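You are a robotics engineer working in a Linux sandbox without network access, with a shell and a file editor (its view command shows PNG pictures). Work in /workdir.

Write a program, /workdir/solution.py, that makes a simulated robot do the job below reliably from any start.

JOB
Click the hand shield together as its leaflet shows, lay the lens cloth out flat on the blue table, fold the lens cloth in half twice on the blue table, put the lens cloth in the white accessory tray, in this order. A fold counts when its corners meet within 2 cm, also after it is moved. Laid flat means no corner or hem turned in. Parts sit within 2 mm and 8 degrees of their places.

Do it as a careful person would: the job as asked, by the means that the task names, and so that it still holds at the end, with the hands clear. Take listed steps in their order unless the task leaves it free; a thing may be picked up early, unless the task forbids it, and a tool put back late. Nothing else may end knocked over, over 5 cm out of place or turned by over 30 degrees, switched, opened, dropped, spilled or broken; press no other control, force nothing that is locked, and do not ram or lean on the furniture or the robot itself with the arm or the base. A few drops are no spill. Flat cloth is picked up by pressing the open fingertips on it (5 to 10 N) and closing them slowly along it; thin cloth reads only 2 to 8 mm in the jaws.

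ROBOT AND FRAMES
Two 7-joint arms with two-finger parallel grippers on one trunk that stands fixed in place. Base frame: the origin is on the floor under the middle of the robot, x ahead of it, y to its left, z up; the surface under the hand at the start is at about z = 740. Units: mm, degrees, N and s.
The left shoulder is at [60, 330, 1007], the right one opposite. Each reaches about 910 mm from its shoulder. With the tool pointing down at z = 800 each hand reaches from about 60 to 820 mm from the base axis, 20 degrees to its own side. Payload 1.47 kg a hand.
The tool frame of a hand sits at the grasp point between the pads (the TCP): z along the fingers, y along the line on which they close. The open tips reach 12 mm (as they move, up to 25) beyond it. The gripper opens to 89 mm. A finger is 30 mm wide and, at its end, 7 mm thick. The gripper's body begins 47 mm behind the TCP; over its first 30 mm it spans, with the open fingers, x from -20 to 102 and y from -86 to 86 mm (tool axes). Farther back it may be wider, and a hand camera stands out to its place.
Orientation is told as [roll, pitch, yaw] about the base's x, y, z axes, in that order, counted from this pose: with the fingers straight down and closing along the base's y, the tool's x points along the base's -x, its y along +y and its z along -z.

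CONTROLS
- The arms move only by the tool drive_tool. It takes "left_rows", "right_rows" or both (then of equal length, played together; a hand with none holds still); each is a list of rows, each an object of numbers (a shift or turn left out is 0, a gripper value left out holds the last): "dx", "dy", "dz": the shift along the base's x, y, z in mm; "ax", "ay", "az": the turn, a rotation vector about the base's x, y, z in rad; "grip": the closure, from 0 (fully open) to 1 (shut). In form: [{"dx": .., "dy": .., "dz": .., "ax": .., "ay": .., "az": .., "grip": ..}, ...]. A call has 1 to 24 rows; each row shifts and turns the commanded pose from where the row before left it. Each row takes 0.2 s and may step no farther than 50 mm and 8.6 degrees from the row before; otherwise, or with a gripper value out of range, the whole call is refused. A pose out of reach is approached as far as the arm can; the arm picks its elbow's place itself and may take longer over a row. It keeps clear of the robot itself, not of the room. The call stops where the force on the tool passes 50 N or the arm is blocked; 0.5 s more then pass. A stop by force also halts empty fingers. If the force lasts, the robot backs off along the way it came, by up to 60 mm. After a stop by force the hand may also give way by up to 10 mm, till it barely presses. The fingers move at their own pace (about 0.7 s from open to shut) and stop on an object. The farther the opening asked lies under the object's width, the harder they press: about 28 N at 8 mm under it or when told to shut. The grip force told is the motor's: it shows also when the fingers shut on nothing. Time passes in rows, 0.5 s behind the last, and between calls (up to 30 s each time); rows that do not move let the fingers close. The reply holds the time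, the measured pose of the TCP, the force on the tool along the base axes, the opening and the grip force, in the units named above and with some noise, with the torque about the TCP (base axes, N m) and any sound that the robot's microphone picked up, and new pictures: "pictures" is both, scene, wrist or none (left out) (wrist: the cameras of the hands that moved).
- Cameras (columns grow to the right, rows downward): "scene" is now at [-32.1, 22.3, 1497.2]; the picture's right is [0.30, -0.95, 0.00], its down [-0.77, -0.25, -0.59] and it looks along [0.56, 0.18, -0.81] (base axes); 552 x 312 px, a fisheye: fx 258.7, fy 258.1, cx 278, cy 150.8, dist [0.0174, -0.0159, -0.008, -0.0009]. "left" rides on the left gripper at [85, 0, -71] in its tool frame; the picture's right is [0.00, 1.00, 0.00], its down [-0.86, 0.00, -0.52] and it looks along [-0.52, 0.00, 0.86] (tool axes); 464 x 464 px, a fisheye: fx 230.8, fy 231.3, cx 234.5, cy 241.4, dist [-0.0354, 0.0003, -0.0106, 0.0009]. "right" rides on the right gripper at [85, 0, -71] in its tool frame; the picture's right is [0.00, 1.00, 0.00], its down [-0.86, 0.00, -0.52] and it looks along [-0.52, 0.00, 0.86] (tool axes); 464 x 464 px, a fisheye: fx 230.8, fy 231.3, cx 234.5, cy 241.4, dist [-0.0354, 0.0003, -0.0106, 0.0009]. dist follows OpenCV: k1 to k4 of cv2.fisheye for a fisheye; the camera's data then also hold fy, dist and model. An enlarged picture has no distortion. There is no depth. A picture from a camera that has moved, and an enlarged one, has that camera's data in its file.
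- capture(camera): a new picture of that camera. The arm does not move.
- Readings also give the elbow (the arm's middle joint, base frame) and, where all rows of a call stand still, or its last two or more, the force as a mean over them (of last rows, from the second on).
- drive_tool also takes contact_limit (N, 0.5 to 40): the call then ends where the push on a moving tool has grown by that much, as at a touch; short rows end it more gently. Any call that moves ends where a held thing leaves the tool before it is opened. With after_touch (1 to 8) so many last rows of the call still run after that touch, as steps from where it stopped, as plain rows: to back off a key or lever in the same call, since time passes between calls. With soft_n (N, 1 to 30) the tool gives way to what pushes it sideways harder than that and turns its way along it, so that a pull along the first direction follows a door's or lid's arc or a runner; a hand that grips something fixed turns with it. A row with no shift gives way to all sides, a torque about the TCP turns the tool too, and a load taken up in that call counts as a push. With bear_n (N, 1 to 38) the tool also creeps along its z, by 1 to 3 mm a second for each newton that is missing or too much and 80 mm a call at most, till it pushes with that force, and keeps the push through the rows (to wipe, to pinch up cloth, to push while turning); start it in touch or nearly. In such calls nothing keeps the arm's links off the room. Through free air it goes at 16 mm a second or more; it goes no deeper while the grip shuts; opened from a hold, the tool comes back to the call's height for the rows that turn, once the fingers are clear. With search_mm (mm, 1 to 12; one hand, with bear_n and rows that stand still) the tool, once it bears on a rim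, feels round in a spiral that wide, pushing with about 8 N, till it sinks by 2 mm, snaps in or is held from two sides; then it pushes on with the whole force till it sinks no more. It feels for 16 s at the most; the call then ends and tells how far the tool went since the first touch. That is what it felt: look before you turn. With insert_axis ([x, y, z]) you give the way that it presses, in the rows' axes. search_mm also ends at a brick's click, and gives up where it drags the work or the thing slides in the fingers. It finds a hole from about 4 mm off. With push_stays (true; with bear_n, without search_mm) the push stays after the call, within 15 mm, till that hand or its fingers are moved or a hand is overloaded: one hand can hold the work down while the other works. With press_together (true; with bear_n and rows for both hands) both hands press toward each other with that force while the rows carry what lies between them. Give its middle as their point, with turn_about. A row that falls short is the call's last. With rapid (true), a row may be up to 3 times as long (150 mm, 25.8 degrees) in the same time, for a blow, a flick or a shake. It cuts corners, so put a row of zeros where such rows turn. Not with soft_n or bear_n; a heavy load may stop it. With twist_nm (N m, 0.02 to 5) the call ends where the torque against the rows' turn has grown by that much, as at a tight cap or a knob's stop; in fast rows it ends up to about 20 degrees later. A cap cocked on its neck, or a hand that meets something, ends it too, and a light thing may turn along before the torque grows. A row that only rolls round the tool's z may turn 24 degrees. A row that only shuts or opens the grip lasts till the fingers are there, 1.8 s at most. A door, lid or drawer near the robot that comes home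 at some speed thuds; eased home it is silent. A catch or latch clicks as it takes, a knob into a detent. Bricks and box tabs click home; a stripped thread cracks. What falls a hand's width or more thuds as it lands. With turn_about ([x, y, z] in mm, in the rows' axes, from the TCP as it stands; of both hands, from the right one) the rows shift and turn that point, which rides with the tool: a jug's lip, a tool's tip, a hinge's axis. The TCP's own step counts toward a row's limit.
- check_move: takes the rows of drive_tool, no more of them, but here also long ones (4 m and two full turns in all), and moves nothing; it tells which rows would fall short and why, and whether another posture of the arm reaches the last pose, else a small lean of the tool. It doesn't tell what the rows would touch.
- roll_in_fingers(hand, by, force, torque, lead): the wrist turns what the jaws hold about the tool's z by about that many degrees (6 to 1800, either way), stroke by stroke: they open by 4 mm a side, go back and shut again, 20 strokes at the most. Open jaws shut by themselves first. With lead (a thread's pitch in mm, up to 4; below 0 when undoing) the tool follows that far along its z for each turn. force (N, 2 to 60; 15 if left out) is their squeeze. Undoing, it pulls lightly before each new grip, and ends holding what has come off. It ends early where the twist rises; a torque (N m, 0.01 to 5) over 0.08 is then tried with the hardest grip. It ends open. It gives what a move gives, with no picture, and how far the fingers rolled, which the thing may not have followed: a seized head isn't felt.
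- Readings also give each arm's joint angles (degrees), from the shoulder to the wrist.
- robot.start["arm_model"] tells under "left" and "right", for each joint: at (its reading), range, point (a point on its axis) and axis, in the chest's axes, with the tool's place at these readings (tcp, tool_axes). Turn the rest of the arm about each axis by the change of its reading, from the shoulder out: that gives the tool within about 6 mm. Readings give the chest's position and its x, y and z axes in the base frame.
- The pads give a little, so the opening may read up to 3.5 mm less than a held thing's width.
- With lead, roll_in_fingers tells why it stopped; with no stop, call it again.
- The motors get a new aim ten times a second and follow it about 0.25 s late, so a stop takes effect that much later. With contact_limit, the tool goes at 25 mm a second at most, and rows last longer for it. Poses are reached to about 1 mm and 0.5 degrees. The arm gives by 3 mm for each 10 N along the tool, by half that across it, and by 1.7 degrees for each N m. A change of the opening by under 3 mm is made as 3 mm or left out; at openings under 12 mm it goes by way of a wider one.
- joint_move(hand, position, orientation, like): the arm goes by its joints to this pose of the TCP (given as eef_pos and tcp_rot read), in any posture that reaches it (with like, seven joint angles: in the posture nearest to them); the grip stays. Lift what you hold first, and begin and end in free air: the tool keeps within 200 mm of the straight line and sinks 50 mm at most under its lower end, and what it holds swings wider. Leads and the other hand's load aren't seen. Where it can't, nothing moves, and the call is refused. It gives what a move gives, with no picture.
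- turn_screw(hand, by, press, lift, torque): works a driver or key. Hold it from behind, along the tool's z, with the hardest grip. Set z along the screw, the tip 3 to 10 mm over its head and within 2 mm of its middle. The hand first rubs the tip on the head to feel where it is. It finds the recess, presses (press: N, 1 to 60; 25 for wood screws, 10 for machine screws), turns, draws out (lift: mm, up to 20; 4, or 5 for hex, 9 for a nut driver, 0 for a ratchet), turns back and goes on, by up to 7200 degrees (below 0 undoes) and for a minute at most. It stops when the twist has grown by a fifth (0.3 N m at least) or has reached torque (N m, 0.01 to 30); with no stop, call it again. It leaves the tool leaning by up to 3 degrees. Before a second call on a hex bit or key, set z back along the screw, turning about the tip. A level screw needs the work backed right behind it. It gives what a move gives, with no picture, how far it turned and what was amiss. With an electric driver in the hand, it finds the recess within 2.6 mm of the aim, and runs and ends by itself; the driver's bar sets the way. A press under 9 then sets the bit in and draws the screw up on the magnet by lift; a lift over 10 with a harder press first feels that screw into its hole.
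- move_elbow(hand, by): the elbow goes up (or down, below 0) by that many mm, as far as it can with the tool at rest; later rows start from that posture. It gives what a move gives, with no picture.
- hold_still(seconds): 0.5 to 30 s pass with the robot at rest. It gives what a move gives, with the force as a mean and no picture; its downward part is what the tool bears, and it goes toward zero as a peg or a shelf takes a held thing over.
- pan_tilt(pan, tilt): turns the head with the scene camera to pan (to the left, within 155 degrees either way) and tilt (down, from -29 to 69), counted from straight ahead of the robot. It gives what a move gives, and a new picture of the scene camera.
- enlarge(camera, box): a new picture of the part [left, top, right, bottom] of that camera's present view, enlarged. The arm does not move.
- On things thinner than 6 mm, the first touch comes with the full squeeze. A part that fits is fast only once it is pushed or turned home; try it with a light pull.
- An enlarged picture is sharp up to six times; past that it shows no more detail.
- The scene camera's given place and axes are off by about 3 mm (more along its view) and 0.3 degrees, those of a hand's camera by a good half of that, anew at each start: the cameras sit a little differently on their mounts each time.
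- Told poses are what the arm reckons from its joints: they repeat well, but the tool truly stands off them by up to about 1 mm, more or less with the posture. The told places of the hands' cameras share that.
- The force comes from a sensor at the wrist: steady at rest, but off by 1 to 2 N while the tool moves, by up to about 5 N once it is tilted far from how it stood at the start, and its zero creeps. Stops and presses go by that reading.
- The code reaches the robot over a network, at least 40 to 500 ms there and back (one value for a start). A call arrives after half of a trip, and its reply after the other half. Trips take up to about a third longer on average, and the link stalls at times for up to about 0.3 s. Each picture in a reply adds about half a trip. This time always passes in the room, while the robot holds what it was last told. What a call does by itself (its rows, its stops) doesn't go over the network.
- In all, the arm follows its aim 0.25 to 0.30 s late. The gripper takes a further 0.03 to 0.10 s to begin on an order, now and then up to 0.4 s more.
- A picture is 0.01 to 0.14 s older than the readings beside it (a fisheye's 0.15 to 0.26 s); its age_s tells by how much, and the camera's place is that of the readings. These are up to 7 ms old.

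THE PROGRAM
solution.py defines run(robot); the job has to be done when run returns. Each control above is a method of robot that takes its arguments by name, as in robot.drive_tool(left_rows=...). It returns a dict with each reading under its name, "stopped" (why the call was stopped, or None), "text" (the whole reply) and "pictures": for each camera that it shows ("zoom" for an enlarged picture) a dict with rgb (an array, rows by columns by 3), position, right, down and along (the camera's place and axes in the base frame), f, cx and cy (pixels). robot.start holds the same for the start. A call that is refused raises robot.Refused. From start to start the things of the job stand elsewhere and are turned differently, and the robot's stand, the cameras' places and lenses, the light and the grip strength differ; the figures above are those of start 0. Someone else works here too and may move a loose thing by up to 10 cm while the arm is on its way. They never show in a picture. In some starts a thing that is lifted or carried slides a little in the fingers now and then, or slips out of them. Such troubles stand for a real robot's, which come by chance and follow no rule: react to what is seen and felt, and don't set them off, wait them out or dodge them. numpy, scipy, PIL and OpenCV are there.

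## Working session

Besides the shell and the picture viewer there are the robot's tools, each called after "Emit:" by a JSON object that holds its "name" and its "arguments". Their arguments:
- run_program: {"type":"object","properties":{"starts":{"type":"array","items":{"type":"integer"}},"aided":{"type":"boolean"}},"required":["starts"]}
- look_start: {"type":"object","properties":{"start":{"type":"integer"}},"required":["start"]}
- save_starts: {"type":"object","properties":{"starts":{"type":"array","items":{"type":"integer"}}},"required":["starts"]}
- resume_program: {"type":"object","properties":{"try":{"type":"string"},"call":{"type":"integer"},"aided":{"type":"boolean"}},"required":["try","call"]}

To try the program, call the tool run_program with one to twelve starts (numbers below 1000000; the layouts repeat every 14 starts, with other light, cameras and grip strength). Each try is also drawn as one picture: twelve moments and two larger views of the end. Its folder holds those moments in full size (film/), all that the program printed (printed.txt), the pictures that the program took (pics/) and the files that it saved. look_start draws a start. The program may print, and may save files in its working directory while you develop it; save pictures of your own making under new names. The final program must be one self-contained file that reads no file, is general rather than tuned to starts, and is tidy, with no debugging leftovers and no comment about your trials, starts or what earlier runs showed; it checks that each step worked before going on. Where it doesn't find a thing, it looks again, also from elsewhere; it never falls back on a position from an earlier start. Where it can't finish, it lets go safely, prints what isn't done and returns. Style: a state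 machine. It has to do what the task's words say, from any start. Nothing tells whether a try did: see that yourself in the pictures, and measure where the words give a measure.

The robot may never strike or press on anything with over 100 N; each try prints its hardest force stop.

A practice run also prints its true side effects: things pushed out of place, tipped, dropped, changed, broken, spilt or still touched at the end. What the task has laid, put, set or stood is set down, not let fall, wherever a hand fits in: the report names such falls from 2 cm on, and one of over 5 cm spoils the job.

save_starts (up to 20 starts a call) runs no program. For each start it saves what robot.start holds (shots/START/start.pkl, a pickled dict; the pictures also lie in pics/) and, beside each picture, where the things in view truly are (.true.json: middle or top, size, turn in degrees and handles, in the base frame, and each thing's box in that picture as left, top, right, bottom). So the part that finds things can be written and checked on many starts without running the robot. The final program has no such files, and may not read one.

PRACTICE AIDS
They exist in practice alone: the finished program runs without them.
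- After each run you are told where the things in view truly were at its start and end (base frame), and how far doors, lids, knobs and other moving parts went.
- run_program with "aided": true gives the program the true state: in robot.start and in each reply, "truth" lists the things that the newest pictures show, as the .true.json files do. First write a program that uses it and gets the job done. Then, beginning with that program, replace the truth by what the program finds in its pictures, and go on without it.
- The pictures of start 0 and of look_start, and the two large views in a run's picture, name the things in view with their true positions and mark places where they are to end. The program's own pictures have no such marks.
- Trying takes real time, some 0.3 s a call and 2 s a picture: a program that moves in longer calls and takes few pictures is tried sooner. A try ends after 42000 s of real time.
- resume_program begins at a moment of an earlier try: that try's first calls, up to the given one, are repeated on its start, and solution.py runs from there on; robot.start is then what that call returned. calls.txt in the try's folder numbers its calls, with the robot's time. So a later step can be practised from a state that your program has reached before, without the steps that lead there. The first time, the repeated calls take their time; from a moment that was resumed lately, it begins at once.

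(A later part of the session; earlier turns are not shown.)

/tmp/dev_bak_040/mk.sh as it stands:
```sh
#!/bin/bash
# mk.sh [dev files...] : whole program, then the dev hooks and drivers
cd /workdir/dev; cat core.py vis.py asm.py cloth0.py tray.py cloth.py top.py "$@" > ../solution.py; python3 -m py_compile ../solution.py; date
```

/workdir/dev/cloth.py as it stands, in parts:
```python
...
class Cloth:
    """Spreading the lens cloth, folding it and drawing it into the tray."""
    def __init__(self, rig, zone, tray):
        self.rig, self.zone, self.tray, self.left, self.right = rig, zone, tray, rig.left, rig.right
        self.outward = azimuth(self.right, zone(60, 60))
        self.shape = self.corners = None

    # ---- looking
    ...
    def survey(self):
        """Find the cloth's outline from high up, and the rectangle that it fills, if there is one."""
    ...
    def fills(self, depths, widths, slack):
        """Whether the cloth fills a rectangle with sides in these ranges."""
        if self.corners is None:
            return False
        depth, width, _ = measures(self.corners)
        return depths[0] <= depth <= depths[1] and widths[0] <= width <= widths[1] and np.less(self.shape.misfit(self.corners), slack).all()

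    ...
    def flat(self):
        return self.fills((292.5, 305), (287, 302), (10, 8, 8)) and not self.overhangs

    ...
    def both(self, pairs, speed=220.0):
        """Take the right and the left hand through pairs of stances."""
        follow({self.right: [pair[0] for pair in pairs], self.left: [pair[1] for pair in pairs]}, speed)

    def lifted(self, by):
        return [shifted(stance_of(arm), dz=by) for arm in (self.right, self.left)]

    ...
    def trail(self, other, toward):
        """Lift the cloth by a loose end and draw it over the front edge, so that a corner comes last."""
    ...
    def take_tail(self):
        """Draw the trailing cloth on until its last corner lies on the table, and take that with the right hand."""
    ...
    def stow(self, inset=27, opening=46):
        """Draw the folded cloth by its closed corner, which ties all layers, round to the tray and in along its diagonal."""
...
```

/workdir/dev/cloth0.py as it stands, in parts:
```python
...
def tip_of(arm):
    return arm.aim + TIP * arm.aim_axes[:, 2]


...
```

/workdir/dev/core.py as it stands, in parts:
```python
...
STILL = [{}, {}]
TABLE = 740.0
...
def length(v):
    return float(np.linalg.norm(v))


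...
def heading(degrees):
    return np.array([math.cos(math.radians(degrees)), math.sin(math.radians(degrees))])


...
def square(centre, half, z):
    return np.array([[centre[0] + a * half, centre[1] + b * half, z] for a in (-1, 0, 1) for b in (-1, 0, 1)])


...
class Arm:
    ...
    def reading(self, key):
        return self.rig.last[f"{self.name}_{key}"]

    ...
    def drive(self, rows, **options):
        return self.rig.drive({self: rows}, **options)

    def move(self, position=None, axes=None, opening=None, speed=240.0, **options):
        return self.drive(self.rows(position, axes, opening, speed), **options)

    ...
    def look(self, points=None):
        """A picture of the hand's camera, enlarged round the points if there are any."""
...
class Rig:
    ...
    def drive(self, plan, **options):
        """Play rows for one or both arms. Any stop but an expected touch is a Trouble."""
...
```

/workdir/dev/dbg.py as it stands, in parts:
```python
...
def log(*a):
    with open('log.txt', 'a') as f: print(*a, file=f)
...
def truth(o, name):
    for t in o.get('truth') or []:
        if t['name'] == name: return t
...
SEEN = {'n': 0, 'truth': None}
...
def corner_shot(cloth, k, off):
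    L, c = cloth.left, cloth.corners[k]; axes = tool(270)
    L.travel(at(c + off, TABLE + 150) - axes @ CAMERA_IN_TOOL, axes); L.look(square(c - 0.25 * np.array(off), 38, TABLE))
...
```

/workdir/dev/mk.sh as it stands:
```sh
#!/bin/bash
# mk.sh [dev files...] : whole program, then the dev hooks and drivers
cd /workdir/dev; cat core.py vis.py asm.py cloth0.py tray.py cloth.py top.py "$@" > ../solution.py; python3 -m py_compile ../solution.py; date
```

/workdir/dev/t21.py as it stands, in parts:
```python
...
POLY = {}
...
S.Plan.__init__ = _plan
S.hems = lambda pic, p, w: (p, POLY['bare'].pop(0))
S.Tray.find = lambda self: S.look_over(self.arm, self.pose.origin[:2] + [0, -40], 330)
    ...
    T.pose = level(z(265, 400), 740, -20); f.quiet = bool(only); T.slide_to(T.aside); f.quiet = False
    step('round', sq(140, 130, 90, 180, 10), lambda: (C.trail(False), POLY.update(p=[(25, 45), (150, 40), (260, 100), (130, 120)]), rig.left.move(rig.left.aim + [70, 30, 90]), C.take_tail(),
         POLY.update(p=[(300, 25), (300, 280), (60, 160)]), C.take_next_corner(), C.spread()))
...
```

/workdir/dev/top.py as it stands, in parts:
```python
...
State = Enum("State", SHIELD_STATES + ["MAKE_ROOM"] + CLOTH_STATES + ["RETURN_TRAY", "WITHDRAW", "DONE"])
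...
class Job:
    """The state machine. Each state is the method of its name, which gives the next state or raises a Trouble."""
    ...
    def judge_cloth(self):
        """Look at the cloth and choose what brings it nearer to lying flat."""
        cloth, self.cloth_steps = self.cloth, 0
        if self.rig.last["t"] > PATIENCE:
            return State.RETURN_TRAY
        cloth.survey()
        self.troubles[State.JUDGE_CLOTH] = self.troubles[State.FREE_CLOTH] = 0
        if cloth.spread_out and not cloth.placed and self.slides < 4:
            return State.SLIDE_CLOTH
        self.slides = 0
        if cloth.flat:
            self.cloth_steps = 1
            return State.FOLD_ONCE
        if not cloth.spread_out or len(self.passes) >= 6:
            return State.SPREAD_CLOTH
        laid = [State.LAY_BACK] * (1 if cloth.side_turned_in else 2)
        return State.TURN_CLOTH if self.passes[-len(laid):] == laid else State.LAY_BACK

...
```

```bash
cd /workdir/dev && python3 - <<'E'
def sub(f,a,b,n=1):
    s=open(f).read(); assert s.count(a)>=1,(f,a); open(f,'w').write(s.replace(a,b,n))
f='cloth.py'
sub(f,'return self.fills((292.5, 305), (287, 302), (10, 8, 8)) and not self.overhangs','slack = self.slack\n        return self.fills((293 - slack, 305), (288 - slack, 303), (9 + slack, 7 + slack / 2, 7 + slack / 2)) and not self.overhangs')
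sub(f,'        self.shape = self.corners = None\n','        self.shape, self.corners, self.slack = None, None, 0\n')
sub('top.py','        cloth.survey()\n        self.troubles[State.JUDGE','        cloth.survey()\n        cloth.slack = min(len(self.passes), 4)\n        self.troubles[State.JUDGE')
sub('t21.py','S.hems = lambda pic, p, w: (p, POLY[\'bare\'].pop(0))','S.hem_near = lambda pic, p, w: p')
sub('t21.py','C.trail(False)','C.trail(False, None)')
sub('t21.py','rig.left.move(rig.left.aim + [70, 30, 90]), C.take_tail()','rig.left.move(rig.left.aim + [130, 100, 90]), C.take_tail()')
E
cat > e25.py <<'E'
CAP = 930
import json, random
def true_k(rig):
    t = truth(rig.last, 'lens cloth')
    return None if not t else np.array(t['own_corners'], float)
def note_k(job, tag, **more):
    rig = job.rig; rig.drive({rig.left: STILL[:1]}); k = true_k(rig)
    if k is None: return
    k = k[job.ids] - np.r_[job.cloth.zone.origin, 740]; c = job.cloth.corners
    rec = dict(tag=tag, t=rig.last['t'], pic=SEEN['n'], k=k.tolist(), rect=None if c is None else (c - job.cloth.zone.origin).tolist(),
               misfit=None if c is None else [float(m) for m in job.cloth.shape.misfit(c)], **more)
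    with open('fold.jsonl', 'a') as f: print(json.dumps(rec), file=f)
    log('  K', tag, k.round().astype(int).tolist(), 'all %.0f' % max(length(a - b) for a in k for b in k), more)
class Trial(Job):
    def fold_once(self):
        rig, cloth = self.rig, self.cloth
        rig.drive({rig.left: STILL[:1]}); k = true_k(rig); c = k[:, :2].mean(0)
        self.ids = [int(np.argmax((k[:, :2] - c) @ heading(a))) for a in (-135, 135, -45, 45)]  # top near, top far, low near, low far
        note_k(self, 'flat')
        try: return Job.fold_once(self)
        finally: note_k(self, 'strip', ok=bool(cloth.halved))
    def fold_again(self):
        rig, cloth = self.rig, self.cloth
        def hang(way, v):
            cloth.both([cloth.lifted(25)], 80); rig.drive({rig.left: STILL})
            rig.left.look(square(tip_of(rig.left)[:2] + [0, 5], 60, TABLE + 15)); note_k(self, 'lifted', w=[a.opening for a in (rig.right, rig.left)], g=[a.reading('grasp_force') for a in (rig.right, rig.left)])
            cloth.both([cloth.lifted(-15)], 80)
            del cloth.hang
            r = cloth.hang(way, v); note_k(self, 'hung', w=[a.opening for a in (rig.right, rig.left)]); return r
        cloth.hang = hang
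        try: r = Job.fold_again(self)
        finally:
            cloth.__dict__.pop('hang', None); note_k(self, 'packet', ok=bool(cloth.quartered))
        corner_shot(cloth, 1, (-50, 50)); corner_shot(cloth, 3, (10, 70))
        return r
    def stow_cloth(self):
        cloth = self.cloth; how = random.Random(os.getcwd() + str(self.rig.last['t'])).choice([(27, 46), (19, 32)])
        cloth.stow = lambda: Cloth.stow(cloth, *how)
        try: Job.stow_cloth(self)
        finally: note_k(self, 'stowed', how=how, ok=self.cloth_steps == 4)
        corner_shot(cloth, 3, (20, 20))
        return State.JUDGE_CLOTH if self.rig.last['t'] < CAP - 260 else State.RETURN_TRAY
    def spread_cloth(self):
        if self.rig.last['t'] > CAP - 170: return State.RETURN_TRAY
        return Job.spread_cloth(self)
def run(robot):
    global PATIENCE
    PATIENCE = CAP
    Trial(robot).run()
E
./mk.sh dbg.py e25.py; cd /tmp && python3 /workdir/dev/t21.py 0,1,7 round fold2 stow 2>&1 | cut -c1-170 | awk '/====|^--|Error|Trace|File|True|False/{print; next} {if (match($0,/gap -?[0-9]+/)) {g=substr($0,RSTART+4,RLENGTH-4)+0; if (g<25) print}}' | head -50; python3 /workdir/dev/t21.py 0 round 2>&1 | cut -c1-170 | tail -32 | head -16
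```

```text
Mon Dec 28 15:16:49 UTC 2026
==== layout 0
-- round
-- fold2
True
-- stow
True
==== layout 1
-- round
-- fold2
True
-- stow
True
==== layout 7
-- round
-- fold2
True
-- stow
True
  t27 l [188  61   5] lean 7 margin 42 J[  6   9  20 -46] gap (457, 1, 1, '[  10 -802  280]')
  t29 l [188  61   2] lean 7 margin 42 J[  3  11  20 -48] gap (480, 1, 1, '[  10 -802  280]')
  t31 l [188  61  14] lean 7 margin 42 J[  2  11  22 -48] gap (474, 1, 1, '[  10 -802  280]')
  t36 l [78 51 60] lean 0 margin 10 J[ 4  1 35 -8] gap (376, 1, 1, '[  10 -802  280]')
  t37 l [195  90  60] lean 0 margin 34 J[ 1  0 39 -9] gap (440, 1, 1, '[  10 -802  280]')
  t39 l [325 190 150] lean 0 margin 61 J[ -1   0  65 -17] gap (485, 1, 1, '[  10 -802  280]')
  t44 r [  0  15 115] lean 34 margin 25 J[  5 -19  10  18] gap (104, 0, 5, '[ -6   2 135]')
  t45 r [  0  15 115] lean 34 margin 78 J[  5 -19  10  18] gap (103, 0, 5, '[ -6   2 135]')
  t46 r [ 54  64 101] lean 24 margin 45 J[ 10 -13  37   7] gap (67, 1, 4, '[ 50  54 124]')
  t47 r [ 54  64 101] lean 24 margin 45 J[  9 -11  36   6] gap (67, 1, 4, '[ 50  54 124]')
  t48 r [83 65  9] lean 24 margin 39 J[ 7 -9 30  2] gap (100, 1, 4, '[64 55 90]')
  t50 r [83 65  5] lean 24 margin 39 J[ 4 -5 30  1] gap (152, 0, 3, '[79 55 28]')
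  t51 r [83 65 17] lean 24 margin 39 J[ 4 -4 31  0] gap (147, 0, 3, '[79 55 40]')
  t52 l [325 190 200] lean 0 margin 56 J[  0   0  72 -17] r [83 65 67] lean 24 margin 39 J[ 3 -3 35  0] gap (113, 1, 4, '[79 55 90]')
  t55 l [-48 350 285] lean 0 margin 62 J[-10  -2  76 -55] r [-48  55 285] lean 44 margin 45 J[ -5 -12  17  19] gap (58, 0, 5, '[-55  39 303]')
  t60 l [290 335  48] lean 0 margin 40 J[  2  -1  55 -29] r [290  40  48] lean 60 margin 29 J[ 16  -7  -8 -20] gap (42, 0, 5, '[-55  37 211]')
```

Emit:
{"name": "run_program", "arguments": {"starts": [136,137,138,139,140,141,142,143,144,145,146,147], "aided": true}}

```text
start 136: the program ran to its end; ended at 796 s after 460 calls; force stops 0; side effects: none; picture: runs/041_start136/film.png
truly, at the start (base frame, mm): clear cover glass middle [640.0, 12.0, 759.0], turned -90.0 degrees; dark green filter glass middle [560.0, 12.0, 759.0], turned -90.0 degrees; clear cover glass middle [480.0, 12.0, 759.0], turned -90.0 degrees; yellow glass retainer middle [355.0, -69.0, 753.0], turned 83.0 degrees; black shield grip middle [373.0, 258.0, 764.0], turned 21.0 degrees; lens cloth middle [520.0, 543.0, 760.0], its own corners [[517.0, 641.0, 741.0], [579.0, 552.0, 741.0], [447.0, 447.0, 742.0], [474.0, 462.0, 744.0]], 26% lying open; blue table top [670.0, 490.0, 740.0], turned -90.0 degrees; white accessory tray top [512.0, 785.0, 744.0], turned -105.0 degrees; short kitting board middle [520.0, 130.0, 749.0], turned -90.0 degrees; hand shield middle [554.0, 208.0, 766.0], turned -90.0 degrees
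truly, at the end (base frame, mm): dark green filter glass middle [591.0, 209.0, 763.0], turned -91.0 degrees; yellow glass retainer middle [590.0, 209.0, 774.0], turned 88.0 degrees; black shield grip middle [455.0, 213.0, 774.0], turned -92.0 degrees; lens cloth middle [584.0, 491.0, 747.0], its own corners [[591.0, 554.0, 749.0], [574.0, 324.0, 749.0], [580.0, 587.0, 764.0], [427.0, 583.0, 751.0]], 37% lying open; blue table top [670.0, 490.0, 740.0], turned -90.0 degrees; white accessory tray top [512.0, 785.0, 744.0], turned -105.0 degrees; hand shield middle [544.0, 211.0, 766.0], turned -92.0 degrees; white accessory tray middle [512.0, 785.0, 755.0], turned -105.0 degrees
LINE_UP: the part has slid in the fingers
LINE_UP: the part has slid in the fingers
TURN_CLOTH: stopped in row 4 (left hand): the held thing left the tool; the commanded pose is now the measured one
SPREAD_CLOTH: no corner trails within reach
Not done: lay the lens cloth out flat; fold it in half; fold it in half again; put it in the tray

start 137: the program ran to its end; ended at 272 s after 196 calls; force stops 0; side effects: none; picture: runs/041_start137/film.png
truly, at the start (base frame, mm): clear cover glass middle [690.0, -188.0, 759.0], turned -90.0 degrees; dark green filter glass middle [610.0, -188.0, 759.0], turned -90.0 degrees; clear cover glass middle [530.0, -188.0, 759.0], turned -90.0 degrees; yellow glass retainer middle [419.0, -261.0, 755.0], turned -126.0 degrees; black shield grip middle [434.0, 5.0, 771.0], turned 0.0 degrees; lens cloth middle [609.0, 289.0, 760.0], its own corners [[601.0, 386.0, 741.0], [653.0, 289.0, 742.0], [552.0, 202.0, 742.0], [566.0, 228.0, 778.0]], 18% lying open; blue table top [720.0, 290.0, 740.0], turned -90.0 degrees; white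 accessory tray top [596.0, 521.0, 744.0], turned -103.0 degrees; hand shield middle [604.0, 8.0, 766.0], turned -90.0 degrees; short kitting board middle [570.0, -70.0, 749.0], turned -90.0 degrees
truly, at the end (base frame, mm): clear cover glass middle [649.0, 8.0, 760.0], turned -90.0 degrees; dark green filter glass middle [550.0, -3.0, 764.0], turned -89.0 degrees; clear cover glass middle [530.0, -188.0, 759.0], turned -90.0 degrees; yellow glass retainer middle [418.0, -261.0, 755.0], turned -126.0 degrees; black shield grip middle [434.0, 5.0, 771.0], turned 0.0 degrees; lens cloth middle [609.0, 289.0, 760.0], its own corners [[601.0, 386.0, 741.0], [653.0, 289.0, 742.0], [552.0, 202.0, 742.0], [566.0, 228.0, 778.0]], 18% lying open; blue table top [720.0, 290.0, 740.0], turned -90.0 degrees; white accessory tray top [596.0, 521.0, 744.0], turned -103.0 degrees; white accessory tray middle [596.0, 521.0, 755.0], turned -103.0 degrees
LINE_UP: stopped in row 2 (right hand): the held thing left the tool; the commanded pose is now the measured one
LINE_UP: stopped in row 7 (right hand): the held thing left the tool; the commanded pose is now the measured one
LINE_UP: the part has slid in the fingers
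LINE_UP: the part has slid in the fingers
LINE_UP: the part has slid in the fingers
LINE_UP: the part has slid in the fingers
LINE_UP: the part has slid in the fingers
LINE_UP: the part has slid in the fingers
LINE_UP: the part has slid in the fingers
Not done: put in the dark green filter glass; put in the clear cover glass; put in the yellow retainer; put in the black grip; lay the lens cloth out flat; fold it in half; fold it in half again; put it in the tray

start 138: the program ran to its end; ended at 959 s after 547 calls; force stops 0; side effects: none; picture: runs/041_start138/film.png
truly, at the start (base frame, mm): clear cover glass middle [690.0, -138.0, 759.0], turned -90.0 degrees; dark green filter glass middle [610.0, -138.0, 759.0], turned -90.0 degrees; clear cover glass middle [530.0, -138.0, 759.0], turned -90.0 degrees; yellow glass retainer middle [420.0, -153.0, 756.0], turned -108.0 degrees; black shield grip middle [434.0, 55.0, 771.0], turned 0.0 degrees; lens cloth middle [629.0, 331.0, 759.0], its own corners [[616.0, 428.0, 741.0], [681.0, 346.0, 741.0], [592.0, 220.0, 741.0], [623.0, 248.0, 761.0]], 20% lying open; blue table top [720.0, 340.0, 740.0], turned -90.0 degrees; white accessory tray top [534.0, 590.0, 744.0], turned -108.0 degrees; hand shield middle [604.0, 58.0, 766.0], turned -90.0 degrees; short kitting board middle [570.0, -20.0, 749.0], turned -90.0 degrees; white accessory tray middle [534.0, 590.0, 755.0], turned -108.0 degrees; shield leaflet middle [889.0, 263.0, 873.0], turned -96.0 degrees
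truly, at the end (base frame, mm): dark green filter glass middle [647.0, 60.0, 763.0], turned -91.0 degrees; clear cover glass middle [647.0, 60.0, 766.0], turned -91.0 degrees; yellow glass retainer middle [646.0, 60.0, 774.0], turned -90.0 degrees; black shield grip middle [511.0, 61.0, 774.0], turned -90.0 degrees; lens cloth middle [430.0, 338.0, 731.0], its own corners [[336.0, 198.0, 670.0], [363.0, 469.0, 651.0], [457.0, 462.0, 746.0], [570.0, 210.0, 749.0]], 62% lying open; blue table top [720.0, 340.0, 740.0], turned -90.0 degrees; white accessory tray top [534.0, 593.0, 744.0], turned -108.0 degrees; white accessory tray middle [534.0, 593.0, 755.0], turned -108.0 degrees
LINE_UP: the part has slid in the fingers
LINE_UP: the part has slid in the fingers
LINE_UP: the part has slid in the fingers
LINE_UP: the part has slid in the fingers
LINE_UP: the part has slid in the fingers
PICK_PART: the black grip is not in the fingers
SPREAD_CLOTH: the cloth is still doubled
LAY_BACK: stopped in row 2 (right hand): the held thing left the tool; the commanded pose is now the measured one
SPREAD_CLOTH: no corner trails within reach
Not done: lay the lens cloth out flat; fold it in half; fold it in half again; put it in the tray

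start 139: the program ran to its end; ended at 875 s after 438 calls; force stops 0; side effects: none; picture: runs/041_start139/film.png
truly, at the start (base frame, mm): clear cover glass middle [690.0, -138.0, 759.0], turned -90.0 degrees; dark green filter glass middle [610.0, -138.0, 759.0], turned -90.0 degrees; clear cover glass middle [530.0, -138.0, 759.0], turned -90.0 degrees; yellow glass retainer middle [422.0, -146.0, 756.0], turned -136.0 degrees; black shield grip middle [434.0, 55.0, 771.0], turned 0.0 degrees; lens cloth middle [532.0, 305.0, 760.0], its own corners [[493.0, 398.0, 741.0], [575.0, 319.0, 742.0], [505.0, 193.0, 741.0], [496.0, 227.0, 747.0]], 17% lying open; blue table top [720.0, 340.0, 740.0], turned -90.0 degrees; white accessory tray top [532.0, 567.0, 744.0], turned -91.0 degrees; short kitting board middle [570.0, -20.0, 749.0], turned -90.0 degrees; hand shield middle [604.0, 58.0, 766.0], turned -90.0 degrees
truly, at the end (base frame, mm): clear cover glass middle [642.0, 56.0, 766.0], turned -90.0 degrees; dark green filter glass middle [642.0, 56.0, 763.0], turned -90.0 degrees; yellow glass retainer middle [642.0, 55.0, 774.0], turned -90.0 degrees; black shield grip middle [507.0, 56.0, 774.0], turned -90.0 degrees; lens cloth middle [539.0, 344.0, 744.0], its own corners [[405.0, 473.0, 754.0], [399.0, 205.0, 741.0], [674.0, 201.0, 741.0], [666.0, 482.0, 741.0]], 86% lying open; blue table top [720.0, 340.0, 740.0], turned -90.0 degrees; white accessory tray top [533.0, 570.0, 744.0], turned -91.0 degrees; white accessory tray middle [533.0, 570.0, 755.0], turned -91.0 degrees
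LINE_UP: stopped in row 8 (right hand): the held thing left the tool; the commanded pose is now the measured one
FIND_PART: the black grip is not in sight
LINE_UP: the black grip does not go in
LINE_UP: the black grip does not go in
SPREAD_CLOTH: no corner trails within reach
Not done: lay the lens cloth out flat; fold it in half; fold it in half again; put it in the tray

start 140: the program ran to its end; ended at 955 s after 560 calls; force stops 0; side effects: none; picture: runs/041_start140/film.png
truly, at the start (base frame, mm): clear cover glass middle [640.0, 12.0, 759.0], turned -90.0 degrees; dark green filter glass middle [560.0, 12.0, 759.0], turned -90.0 degrees; clear cover glass middle [480.0, 12.0, 759.0], turned -90.0 degrees; yellow glass retainer middle [360.0, -14.0, 756.0], turned 65.0 degrees; black shield grip middle [346.0, 214.0, 762.0], turned 180.0 degrees; lens cloth middle [489.0, 511.0, 760.0], its own corners [[486.0, 614.0, 741.0], [547.0, 531.0, 741.0], [427.0, 400.0, 741.0], [446.0, 424.0, 780.0]], 22% lying open; blue table top [670.0, 490.0, 740.0], turned -90.0 degrees; white accessory tray top [518.0, 743.0, 744.0], turned -71.0 degrees; short kitting board middle [520.0, 130.0, 749.0], turned -90.0 degrees; hand shield middle [554.0, 208.0, 766.0], turned -90.0 degrees
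truly, at the end (base frame, mm): dark green filter glass middle [593.0, 211.0, 763.0], turned -91.0 degrees; clear cover glass middle [592.0, 212.0, 766.0], turned -91.0 degrees; yellow glass retainer middle [592.0, 212.0, 774.0], turned 88.0 degrees; black shield grip middle [457.0, 214.0, 774.0], turned -91.0 degrees; lens cloth middle [487.0, 497.0, 742.0], its own corners [[631.0, 353.0, 743.0], [339.0, 360.0, 741.0], [344.0, 596.0, 741.0], [628.0, 615.0, 741.0]], 86% lying open; blue table top [670.0, 490.0, 740.0], turned -90.0 degrees; white accessory tray top [520.0, 744.0, 744.0], turned -71.0 degrees; white accessory tray middle [520.0, 744.0, 755.0], turned -71.0 degrees; hand shield middle [545.0, 213.0, 766.0], turned -91.0 degrees
LINE_UP: stopped in row 4 (left hand): the held thing left the tool; the commanded pose is now the measured one
PICK_PART: the black grip is not in the fingers
LINE_UP: the black grip does not go in
LINE_UP: the black grip does not go in
LINE_UP: the black grip does not go in
SPREAD_CLOTH: the cloth is still doubled
SPREAD_CLOTH: the fingers have not caught the cloth
Not done: lay the lens cloth out flat; fold it in half; fold it in half again; put it in the tray

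start 141: the program ran to its end; ended at 964 s after 570 calls; force stops 0; side effects: none; picture: runs/041_start141/film.png
truly, at the start (base frame, mm): clear cover glass middle [690.0, -138.0, 759.0], turned -90.0 degrees; dark green filter glass middle [610.0, -138.0, 759.0], turned -90.0 degrees; clear cover glass middle [530.0, -138.0, 759.0], turned -90.0 degrees; yellow glass retainer middle [432.0, -171.0, 756.0], turned -151.0 degrees; black shield grip middle [434.0, 55.0, 771.0], turned 0.0 degrees; lens cloth middle [617.0, 288.0, 759.0], its own corners [[638.0, 390.0, 741.0], [673.0, 302.0, 743.0], [537.0, 215.0, 741.0], [530.0, 226.0, 741.0]], 24% lying open; blue table top [720.0, 340.0, 740.0], turned -90.0 degrees; white accessory tray top [570.0, 580.0, 744.0], turned -77.0 degrees; short kitting board middle [570.0, -20.0, 749.0], turned -90.0 degrees; hand shield middle [604.0, 58.0, 766.0], turned -90.0 degrees
truly, at the end (base frame, mm): dark green filter glass middle [646.0, 55.0, 763.0], turned -89.0 degrees; clear cover glass middle [646.0, 55.0, 766.0], turned -89.0 degrees; yellow glass retainer middle [647.0, 56.0, 774.0], turned -89.0 degrees; black shield grip middle [512.0, 54.0, 774.0], turned -89.0 degrees; lens cloth middle [547.0, 336.0, 745.0], its own corners [[660.0, 192.0, 741.0], [684.0, 471.0, 751.0], [424.0, 483.0, 743.0], [412.0, 200.0, 741.0]], 82% lying open; blue table top [720.0, 340.0, 740.0], turned -90.0 degrees; white accessory tray top [569.0, 578.0, 744.0], turned -77.0 degrees; white accessory tray middle [569.0, 578.0, 755.0], turned -77.0 degrees
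SPREAD_CLOTH: the cloth is still doubled
SPREAD_CLOTH: more than one corner trails
Not done: lay the lens cloth out flat; fold it in half; fold it in half again; put it in the tray

start 142: the program ran to its end; ended at 249 s after 175 calls; force stops 0; side effects: none; picture: runs/041_start142/film.png
truly, at the start (base frame, mm): clear cover glass middle [640.0, 12.0, 759.0], turned -90.0 degrees; dark green filter glass middle [560.0, 12.0, 759.0], turned -90.0 degrees; clear cover glass middle [480.0, 12.0, 759.0], turned -90.0 degrees; yellow glass retainer middle [383.0, -55.0, 756.0], turned 46.0 degrees; black shield grip middle [384.0, 205.0, 771.0], turned 0.0 degrees; lens cloth middle [461.0, 463.0, 760.0], its own corners [[434.0, 566.0, 741.0], [471.0, 438.0, 741.0], [422.0, 347.0, 741.0], [493.0, 382.0, 770.0]], 21% lying open; blue table top [670.0, 490.0, 740.0], turned -90.0 degrees; white accessory tray top [500.0, 763.0, 744.0], turned -86.0 degrees; hand shield middle [554.0, 208.0, 766.0], turned -90.0 degrees; short kitting board middle [520.0, 130.0, 749.0], turned -90.0 degrees; shield leaflet middle [815.0, 456.0, 873.0], turned -87.0 degrees; white accessory tray middle [500.0, 763.0, 755.0], turned -86.0 degrees
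truly, at the end (base frame, mm): dark green filter glass middle [593.0, 212.0, 763.0], turned -91.0 degrees; clear cover glass middle [593.0, 211.0, 766.0], turned -90.0 degrees; yellow glass retainer middle [593.0, 211.0, 774.0], turned 89.0 degrees; black shield grip middle [458.0, 212.0, 774.0], turned -90.0 degrees; lens cloth middle [461.0, 463.0, 760.0], its own corners [[434.0, 566.0, 741.0], [471.0, 438.0, 741.0], [422.0, 347.0, 741.0], [493.0, 382.0, 770.0]], 21% lying open; blue table top [670.0, 490.0, 740.0], turned -90.0 degrees; white accessory tray top [500.0, 763.0, 744.0], turned -86.0 degrees; white accessory tray middle [500.0, 763.0, 755.0], turned -86.0 degrees; hand shield middle [547.0, 212.0, 766.0], turned -90.0 degrees
LINE_UP: stopped in row 7 (left hand): the held thing left the tool; the commanded pose is now the measured one
LINE_UP: the black grip does not go in
MAKE_ROOM: the tray is not in sight
MAKE_ROOM: the tray is not in sight
MAKE_ROOM: the tray is not in sight
Not done: lay the lens cloth out flat; fold it in half; fold it in half again; put it in the tray

start 143: the program ran to its end; ended at 808 s after 512 calls; force stops 0; side effects: none; picture: runs/041_start143/film.png
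truly, at the start (base frame, mm): clear cover glass middle [640.0, 12.0, 759.0], turned -90.0 degrees; dark green filter glass middle [560.0, 12.0, 759.0], turned -90.0 degrees; clear cover glass middle [480.0, 12.0, 759.0], turned -90.0 degrees; yellow glass retainer middle [374.0, -32.0, 756.0], turned -180.0 degrees; black shield grip middle [384.0, 205.0, 771.0], turned 0.0 degrees; lens cloth middle [537.0, 446.0, 756.0], its own corners [[516.0, 540.0, 741.0], [587.0, 472.0, 741.0], [502.0, 330.0, 750.0], [447.0, 358.0, 741.0]], 27% lying open; blue table top [670.0, 490.0, 740.0], turned -90.0 degrees; white accessory tray top [560.0, 733.0, 744.0], turned -90.0 degrees; hand shield middle [553.0, 208.0, 766.0], turned -90.0 degrees; short kitting board middle [520.0, 130.0, 749.0], turned -90.0 degrees; shield leaflet middle [821.0, 439.0, 873.0], turned -86.0 degrees
truly, at the end (base frame, mm): dark green filter glass middle [595.0, 210.0, 763.0], turned -90.0 degrees; clear cover glass middle [595.0, 210.0, 766.0], turned -90.0 degrees; yellow glass retainer middle [594.0, 210.0, 774.0], turned 90.0 degrees; black shield grip middle [459.0, 210.0, 774.0], turned -90.0 degrees; lens cloth middle [543.0, 497.0, 750.0], its own corners [[466.0, 467.0, 741.0], [547.0, 561.0, 754.0], [452.0, 437.0, 742.0], [491.0, 476.0, 741.0]], 30% lying open; blue table top [670.0, 490.0, 740.0], turned -90.0 degrees; white accessory tray top [558.0, 736.0, 744.0], turned -91.0 degrees; white accessory tray middle [558.0, 736.0, 755.0], turned -91.0 degrees; hand shield middle [548.0, 210.0, 766.0], turned -90.0 degrees
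LINE_UP: the part has slid in the fingers
LINE_UP: the part has slid in the fingers
LINE_UP: stopped in row 5 (left hand): the held thing left the tool; the commanded pose is now the measured one
LINE_UP: stopped in row 12 (left hand): the held thing left the tool; the commanded pose is now the measured one
SEAT_PART: the yellow retainer does not snap in
LINE_UP: the part has slid in the fingers
SEAT_PART: the yellow retainer jams
PICK_PART: the fingers came down on something
SPREAD_CLOTH: more than one corner trails
SPREAD_CLOTH: no corner trails within reach
Not done: lay the lens cloth out flat; fold it in half; fold it in half again; put it in the tray

start 144: the program ran to its end; ended at 958 s after 537 calls; force stops 0; side effects: none; picture: runs/041_start144/film.png
truly, at the start (base frame, mm): clear cover glass middle [690.0, -138.0, 759.0], turned -90.0 degrees; dark green filter glass middle [610.0, -138.0, 759.0], turned -90.0 degrees; clear cover glass middle [530.0, -138.0, 759.0], turned -90.0 degrees; yellow glass retainer middle [412.0, -225.0, 753.0], turned 81.0 degrees; black shield grip middle [434.0, 55.0, 771.0], turned 0.0 degrees; lens cloth middle [524.0, 328.0, 759.0], its own corners [[500.0, 421.0, 741.0], [573.0, 345.0, 741.0], [487.0, 219.0, 741.0], [482.0, 248.0, 741.0]], 19% lying open; blue table top [720.0, 340.0, 740.0], turned -90.0 degrees; white accessory tray top [551.0, 582.0, 744.0], turned -72.0 degrees; short kitting board middle [570.0, -20.0, 749.0], turned -90.0 degrees; hand shield middle [604.0, 58.0, 766.0], turned -90.0 degrees
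truly, at the end (base frame, mm): dark green filter glass middle [643.0, 55.0, 763.0], turned -90.0 degrees; clear cover glass middle [643.0, 55.0, 766.0], turned -90.0 degrees; yellow glass retainer middle [643.0, 56.0, 774.0], turned 90.0 degrees; black shield grip middle [508.0, 56.0, 774.0], turned -91.0 degrees; lens cloth middle [534.0, 339.0, 743.0], its own corners [[385.0, 435.0, 752.0], [410.0, 197.0, 741.0], [672.0, 210.0, 757.0], [663.0, 423.0, 742.0]], 79% lying open; blue table top [720.0, 340.0, 740.0], turned -90.0 degrees; white accessory tray top [551.0, 583.0, 744.0], turned -72.0 degrees; white accessory tray middle [551.0, 583.0, 755.0], turned -72.0 degrees
LINE_UP: the part has slid in the fingers
SPREAD_CLOTH: more than one corner trails
STOW_CLOTH: the fingers have not caught the cloth
SPREAD_CLOTH: no corner trails within reach
SPREAD_CLOTH: the fingers have not caught the cloth
Not done: lay the lens cloth out flat; fold it in half; fold it in half again; put it in the tray

start 145: the program ran to its end; ended at 969 s after 554 calls; force stops 0; side effects: none; picture: runs/041_start145/film.png
truly, at the start (base frame, mm): clear cover glass middle [690.0, -138.0, 759.0], turned -90.0 degrees; dark green filter glass middle [610.0, -138.0, 759.0], turned -90.0 degrees; clear cover glass middle [530.0, -138.0, 759.0], turned -90.0 degrees; yellow glass retainer middle [419.0, -192.0, 756.0], turned 33.0 degrees; black shield grip middle [434.0, 55.0, 771.0], turned 0.0 degrees; lens cloth middle [566.0, 354.0, 757.0], its own corners [[563.0, 451.0, 741.0], [623.0, 362.0, 742.0], [509.0, 255.0, 741.0], [557.0, 278.0, 760.0]], 20% lying open; blue table top [720.0, 340.0, 740.0], turned -90.0 degrees; white accessory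 tray top [503.0, 583.0, 744.0], turned -95.0 degrees; short kitting board middle [570.0, -20.0, 749.0], turned -90.0 degrees; hand shield middle [604.0, 58.0, 766.0], turned -90.0 degrees
truly, at the end (base frame, mm): dark green filter glass middle [647.0, 58.0, 763.0], turned -90.0 degrees; yellow glass retainer middle [647.0, 57.0, 774.0], turned 90.0 degrees; black shield grip middle [512.0, 58.0, 774.0], turned -91.0 degrees; lens cloth middle [480.0, 260.0, 747.0], its own corners [[429.0, 350.0, 744.0], [365.0, 247.0, 745.0], [406.0, 320.0, 752.0], [427.0, 340.0, 749.0]], 31% lying open; blue table top [720.0, 340.0, 740.0], turned -90.0 degrees; white accessory tray top [502.0, 583.0, 744.0], turned -95.0 degrees; white accessory tray middle [502.0, 583.0, 755.0], turned -95.0 degrees
LINE_UP: stopped in row 5 (right hand): the held thing left the tool; the commanded pose is now the measured one
LINE_UP: stopped in row 7 (right hand): the held thing left the tool; the commanded pose is now the measured one
FOLD_AGAIN: the quarters do not lie on each other
SPREAD_CLOTH: no corner trails within reach
SPREAD_CLOTH: more than one corner trails
FOLD_AGAIN: the quarters do not lie on each other
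Not done: lay the lens cloth out flat; fold it in half; fold it in half again; put it in the tray

start 146: the program ran to its end; ended at 844 s after 512 calls; force stops 0; side effects: none; picture: runs/041_start146/film.png
truly, at the start (base frame, mm): clear cover glass middle [640.0, 12.0, 759.0], turned -90.0 degrees; dark green filter glass middle [560.0, 12.0, 759.0], turned -90.0 degrees; clear cover glass middle [480.0, 12.0, 759.0], turned -90.0 degrees; yellow glass retainer middle [393.0, -8.0, 756.0], turned -116.0 degrees; black shield grip middle [384.0, 205.0, 771.0], turned 0.0 degrees; lens cloth middle [473.0, 495.0, 757.0], its own corners [[466.0, 591.0, 741.0], [524.0, 494.0, 741.0], [419.0, 395.0, 741.0], [456.0, 423.0, 752.0]], 17% lying open; blue table top [670.0, 490.0, 740.0], turned -90.0 degrees; white accessory tray top [501.0, 779.0, 744.0], turned -111.0 degrees; hand shield middle [554.0, 208.0, 766.0], turned -90.0 degrees; short kitting board middle [520.0, 130.0, 749.0], turned -90.0 degrees; shield leaflet middle [817.0, 389.0, 873.0], turned -90.0 degrees
truly, at the end (base frame, mm): dark green filter glass middle [596.0, 210.0, 763.0], turned -90.0 degrees; yellow glass retainer middle [597.0, 209.0, 774.0], turned -91.0 degrees; black shield grip middle [462.0, 210.0, 774.0], turned -90.0 degrees; lens cloth middle [514.0, 786.0, 748.0], its own corners [[567.0, 699.0, 745.0], [570.0, 706.0, 747.0], [568.0, 700.0, 748.0], [547.0, 700.0, 748.0]], 26% lying open; blue table top [670.0, 490.0, 740.0], turned -90.0 degrees; white accessory tray top [500.0, 781.0, 744.0], turned -111.0 degrees; hand shield middle [550.0, 210.0, 766.0], turned -90.0 degrees; white accessory tray middle [500.0, 781.0, 755.0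], turned -111.0 degrees
LINE_UP: stopped in row 5 (left hand): the held thing left the tool; the commanded pose is now the measured one
LINE_UP: the clear cover glass touched before the rim
CLEAR_HANDS: stopped in row 1 (left hand): the held thing left the tool; the commanded pose is now the measured one
SPREAD_CLOTH: no corner trails within reach
FOLD_AGAIN: the quarters do not lie on each other
The job is done.

start 147: the program ran to its end; ended at 788 s after 388 calls; force stops 0; side effects: none; picture: runs/041_start147/film.png
truly, at the start (base frame, mm): clear cover glass middle [690.0, -188.0, 759.0], turned -90.0 degrees; dark green filter glass middle [610.0, -188.0, 759.0], turned -90.0 degrees; clear cover glass middle [530.0, -188.0, 759.0], turned -90.0 degrees; yellow glass retainer middle [446.0, -244.0, 756.0], turned 113.0 degrees; black shield grip middle [434.0, 5.0, 771.0], turned 0.0 degrees; lens cloth middle [575.0, 262.0, 760.0], its own corners [[566.0, 359.0, 741.0], [634.0, 281.0, 743.0], [538.0, 159.0, 741.0], [574.0, 181.0, 760.0]], 19% lying open; blue table top [720.0, 290.0, 740.0], turned -90.0 degrees; white accessory tray top [634.0, 535.0, 744.0], turned -92.0 degrees; hand shield middle [604.0, 8.0, 766.0], turned -90.0 degrees; short kitting board middle [570.0, -70.0, 749.0], turned -90.0 degrees
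truly, at the end (base frame, mm): clear cover glass middle [644.0, 5.0, 766.0], turned -90.0 degrees; dark green filter glass middle [644.0, 5.0, 763.0], turned -90.0 degrees; yellow glass retainer middle [643.0, 5.0, 774.0], turned 90.0 degrees; black shield grip middle [508.0, 6.0, 774.0], turned -91.0 degrees; lens cloth middle [556.0, 214.0, 747.0], its own corners [[439.0, 205.0, 741.0], [552.0, 197.0, 743.0], [560.0, 228.0, 743.0], [440.0, 230.0, 764.0]], 37% lying open; blue table top [720.0, 290.0, 740.0], turned -90.0 degrees; white accessory tray top [632.0, 536.0, 744.0], turned -91.0 degrees; white accessory tray middle [632.0, 536.0, 755.0], turned -91.0 degrees
STOW_CLOTH: stopped in row 16 (left hand): the held thing left the tool; the commanded pose is now the measured one
SPREAD_CLOTH: the cloth is still doubled
SPREAD_CLOTH: more than one corner trails
Not done: lay the lens cloth out flat; fold it in half; fold it in half again; put it in the tray
```

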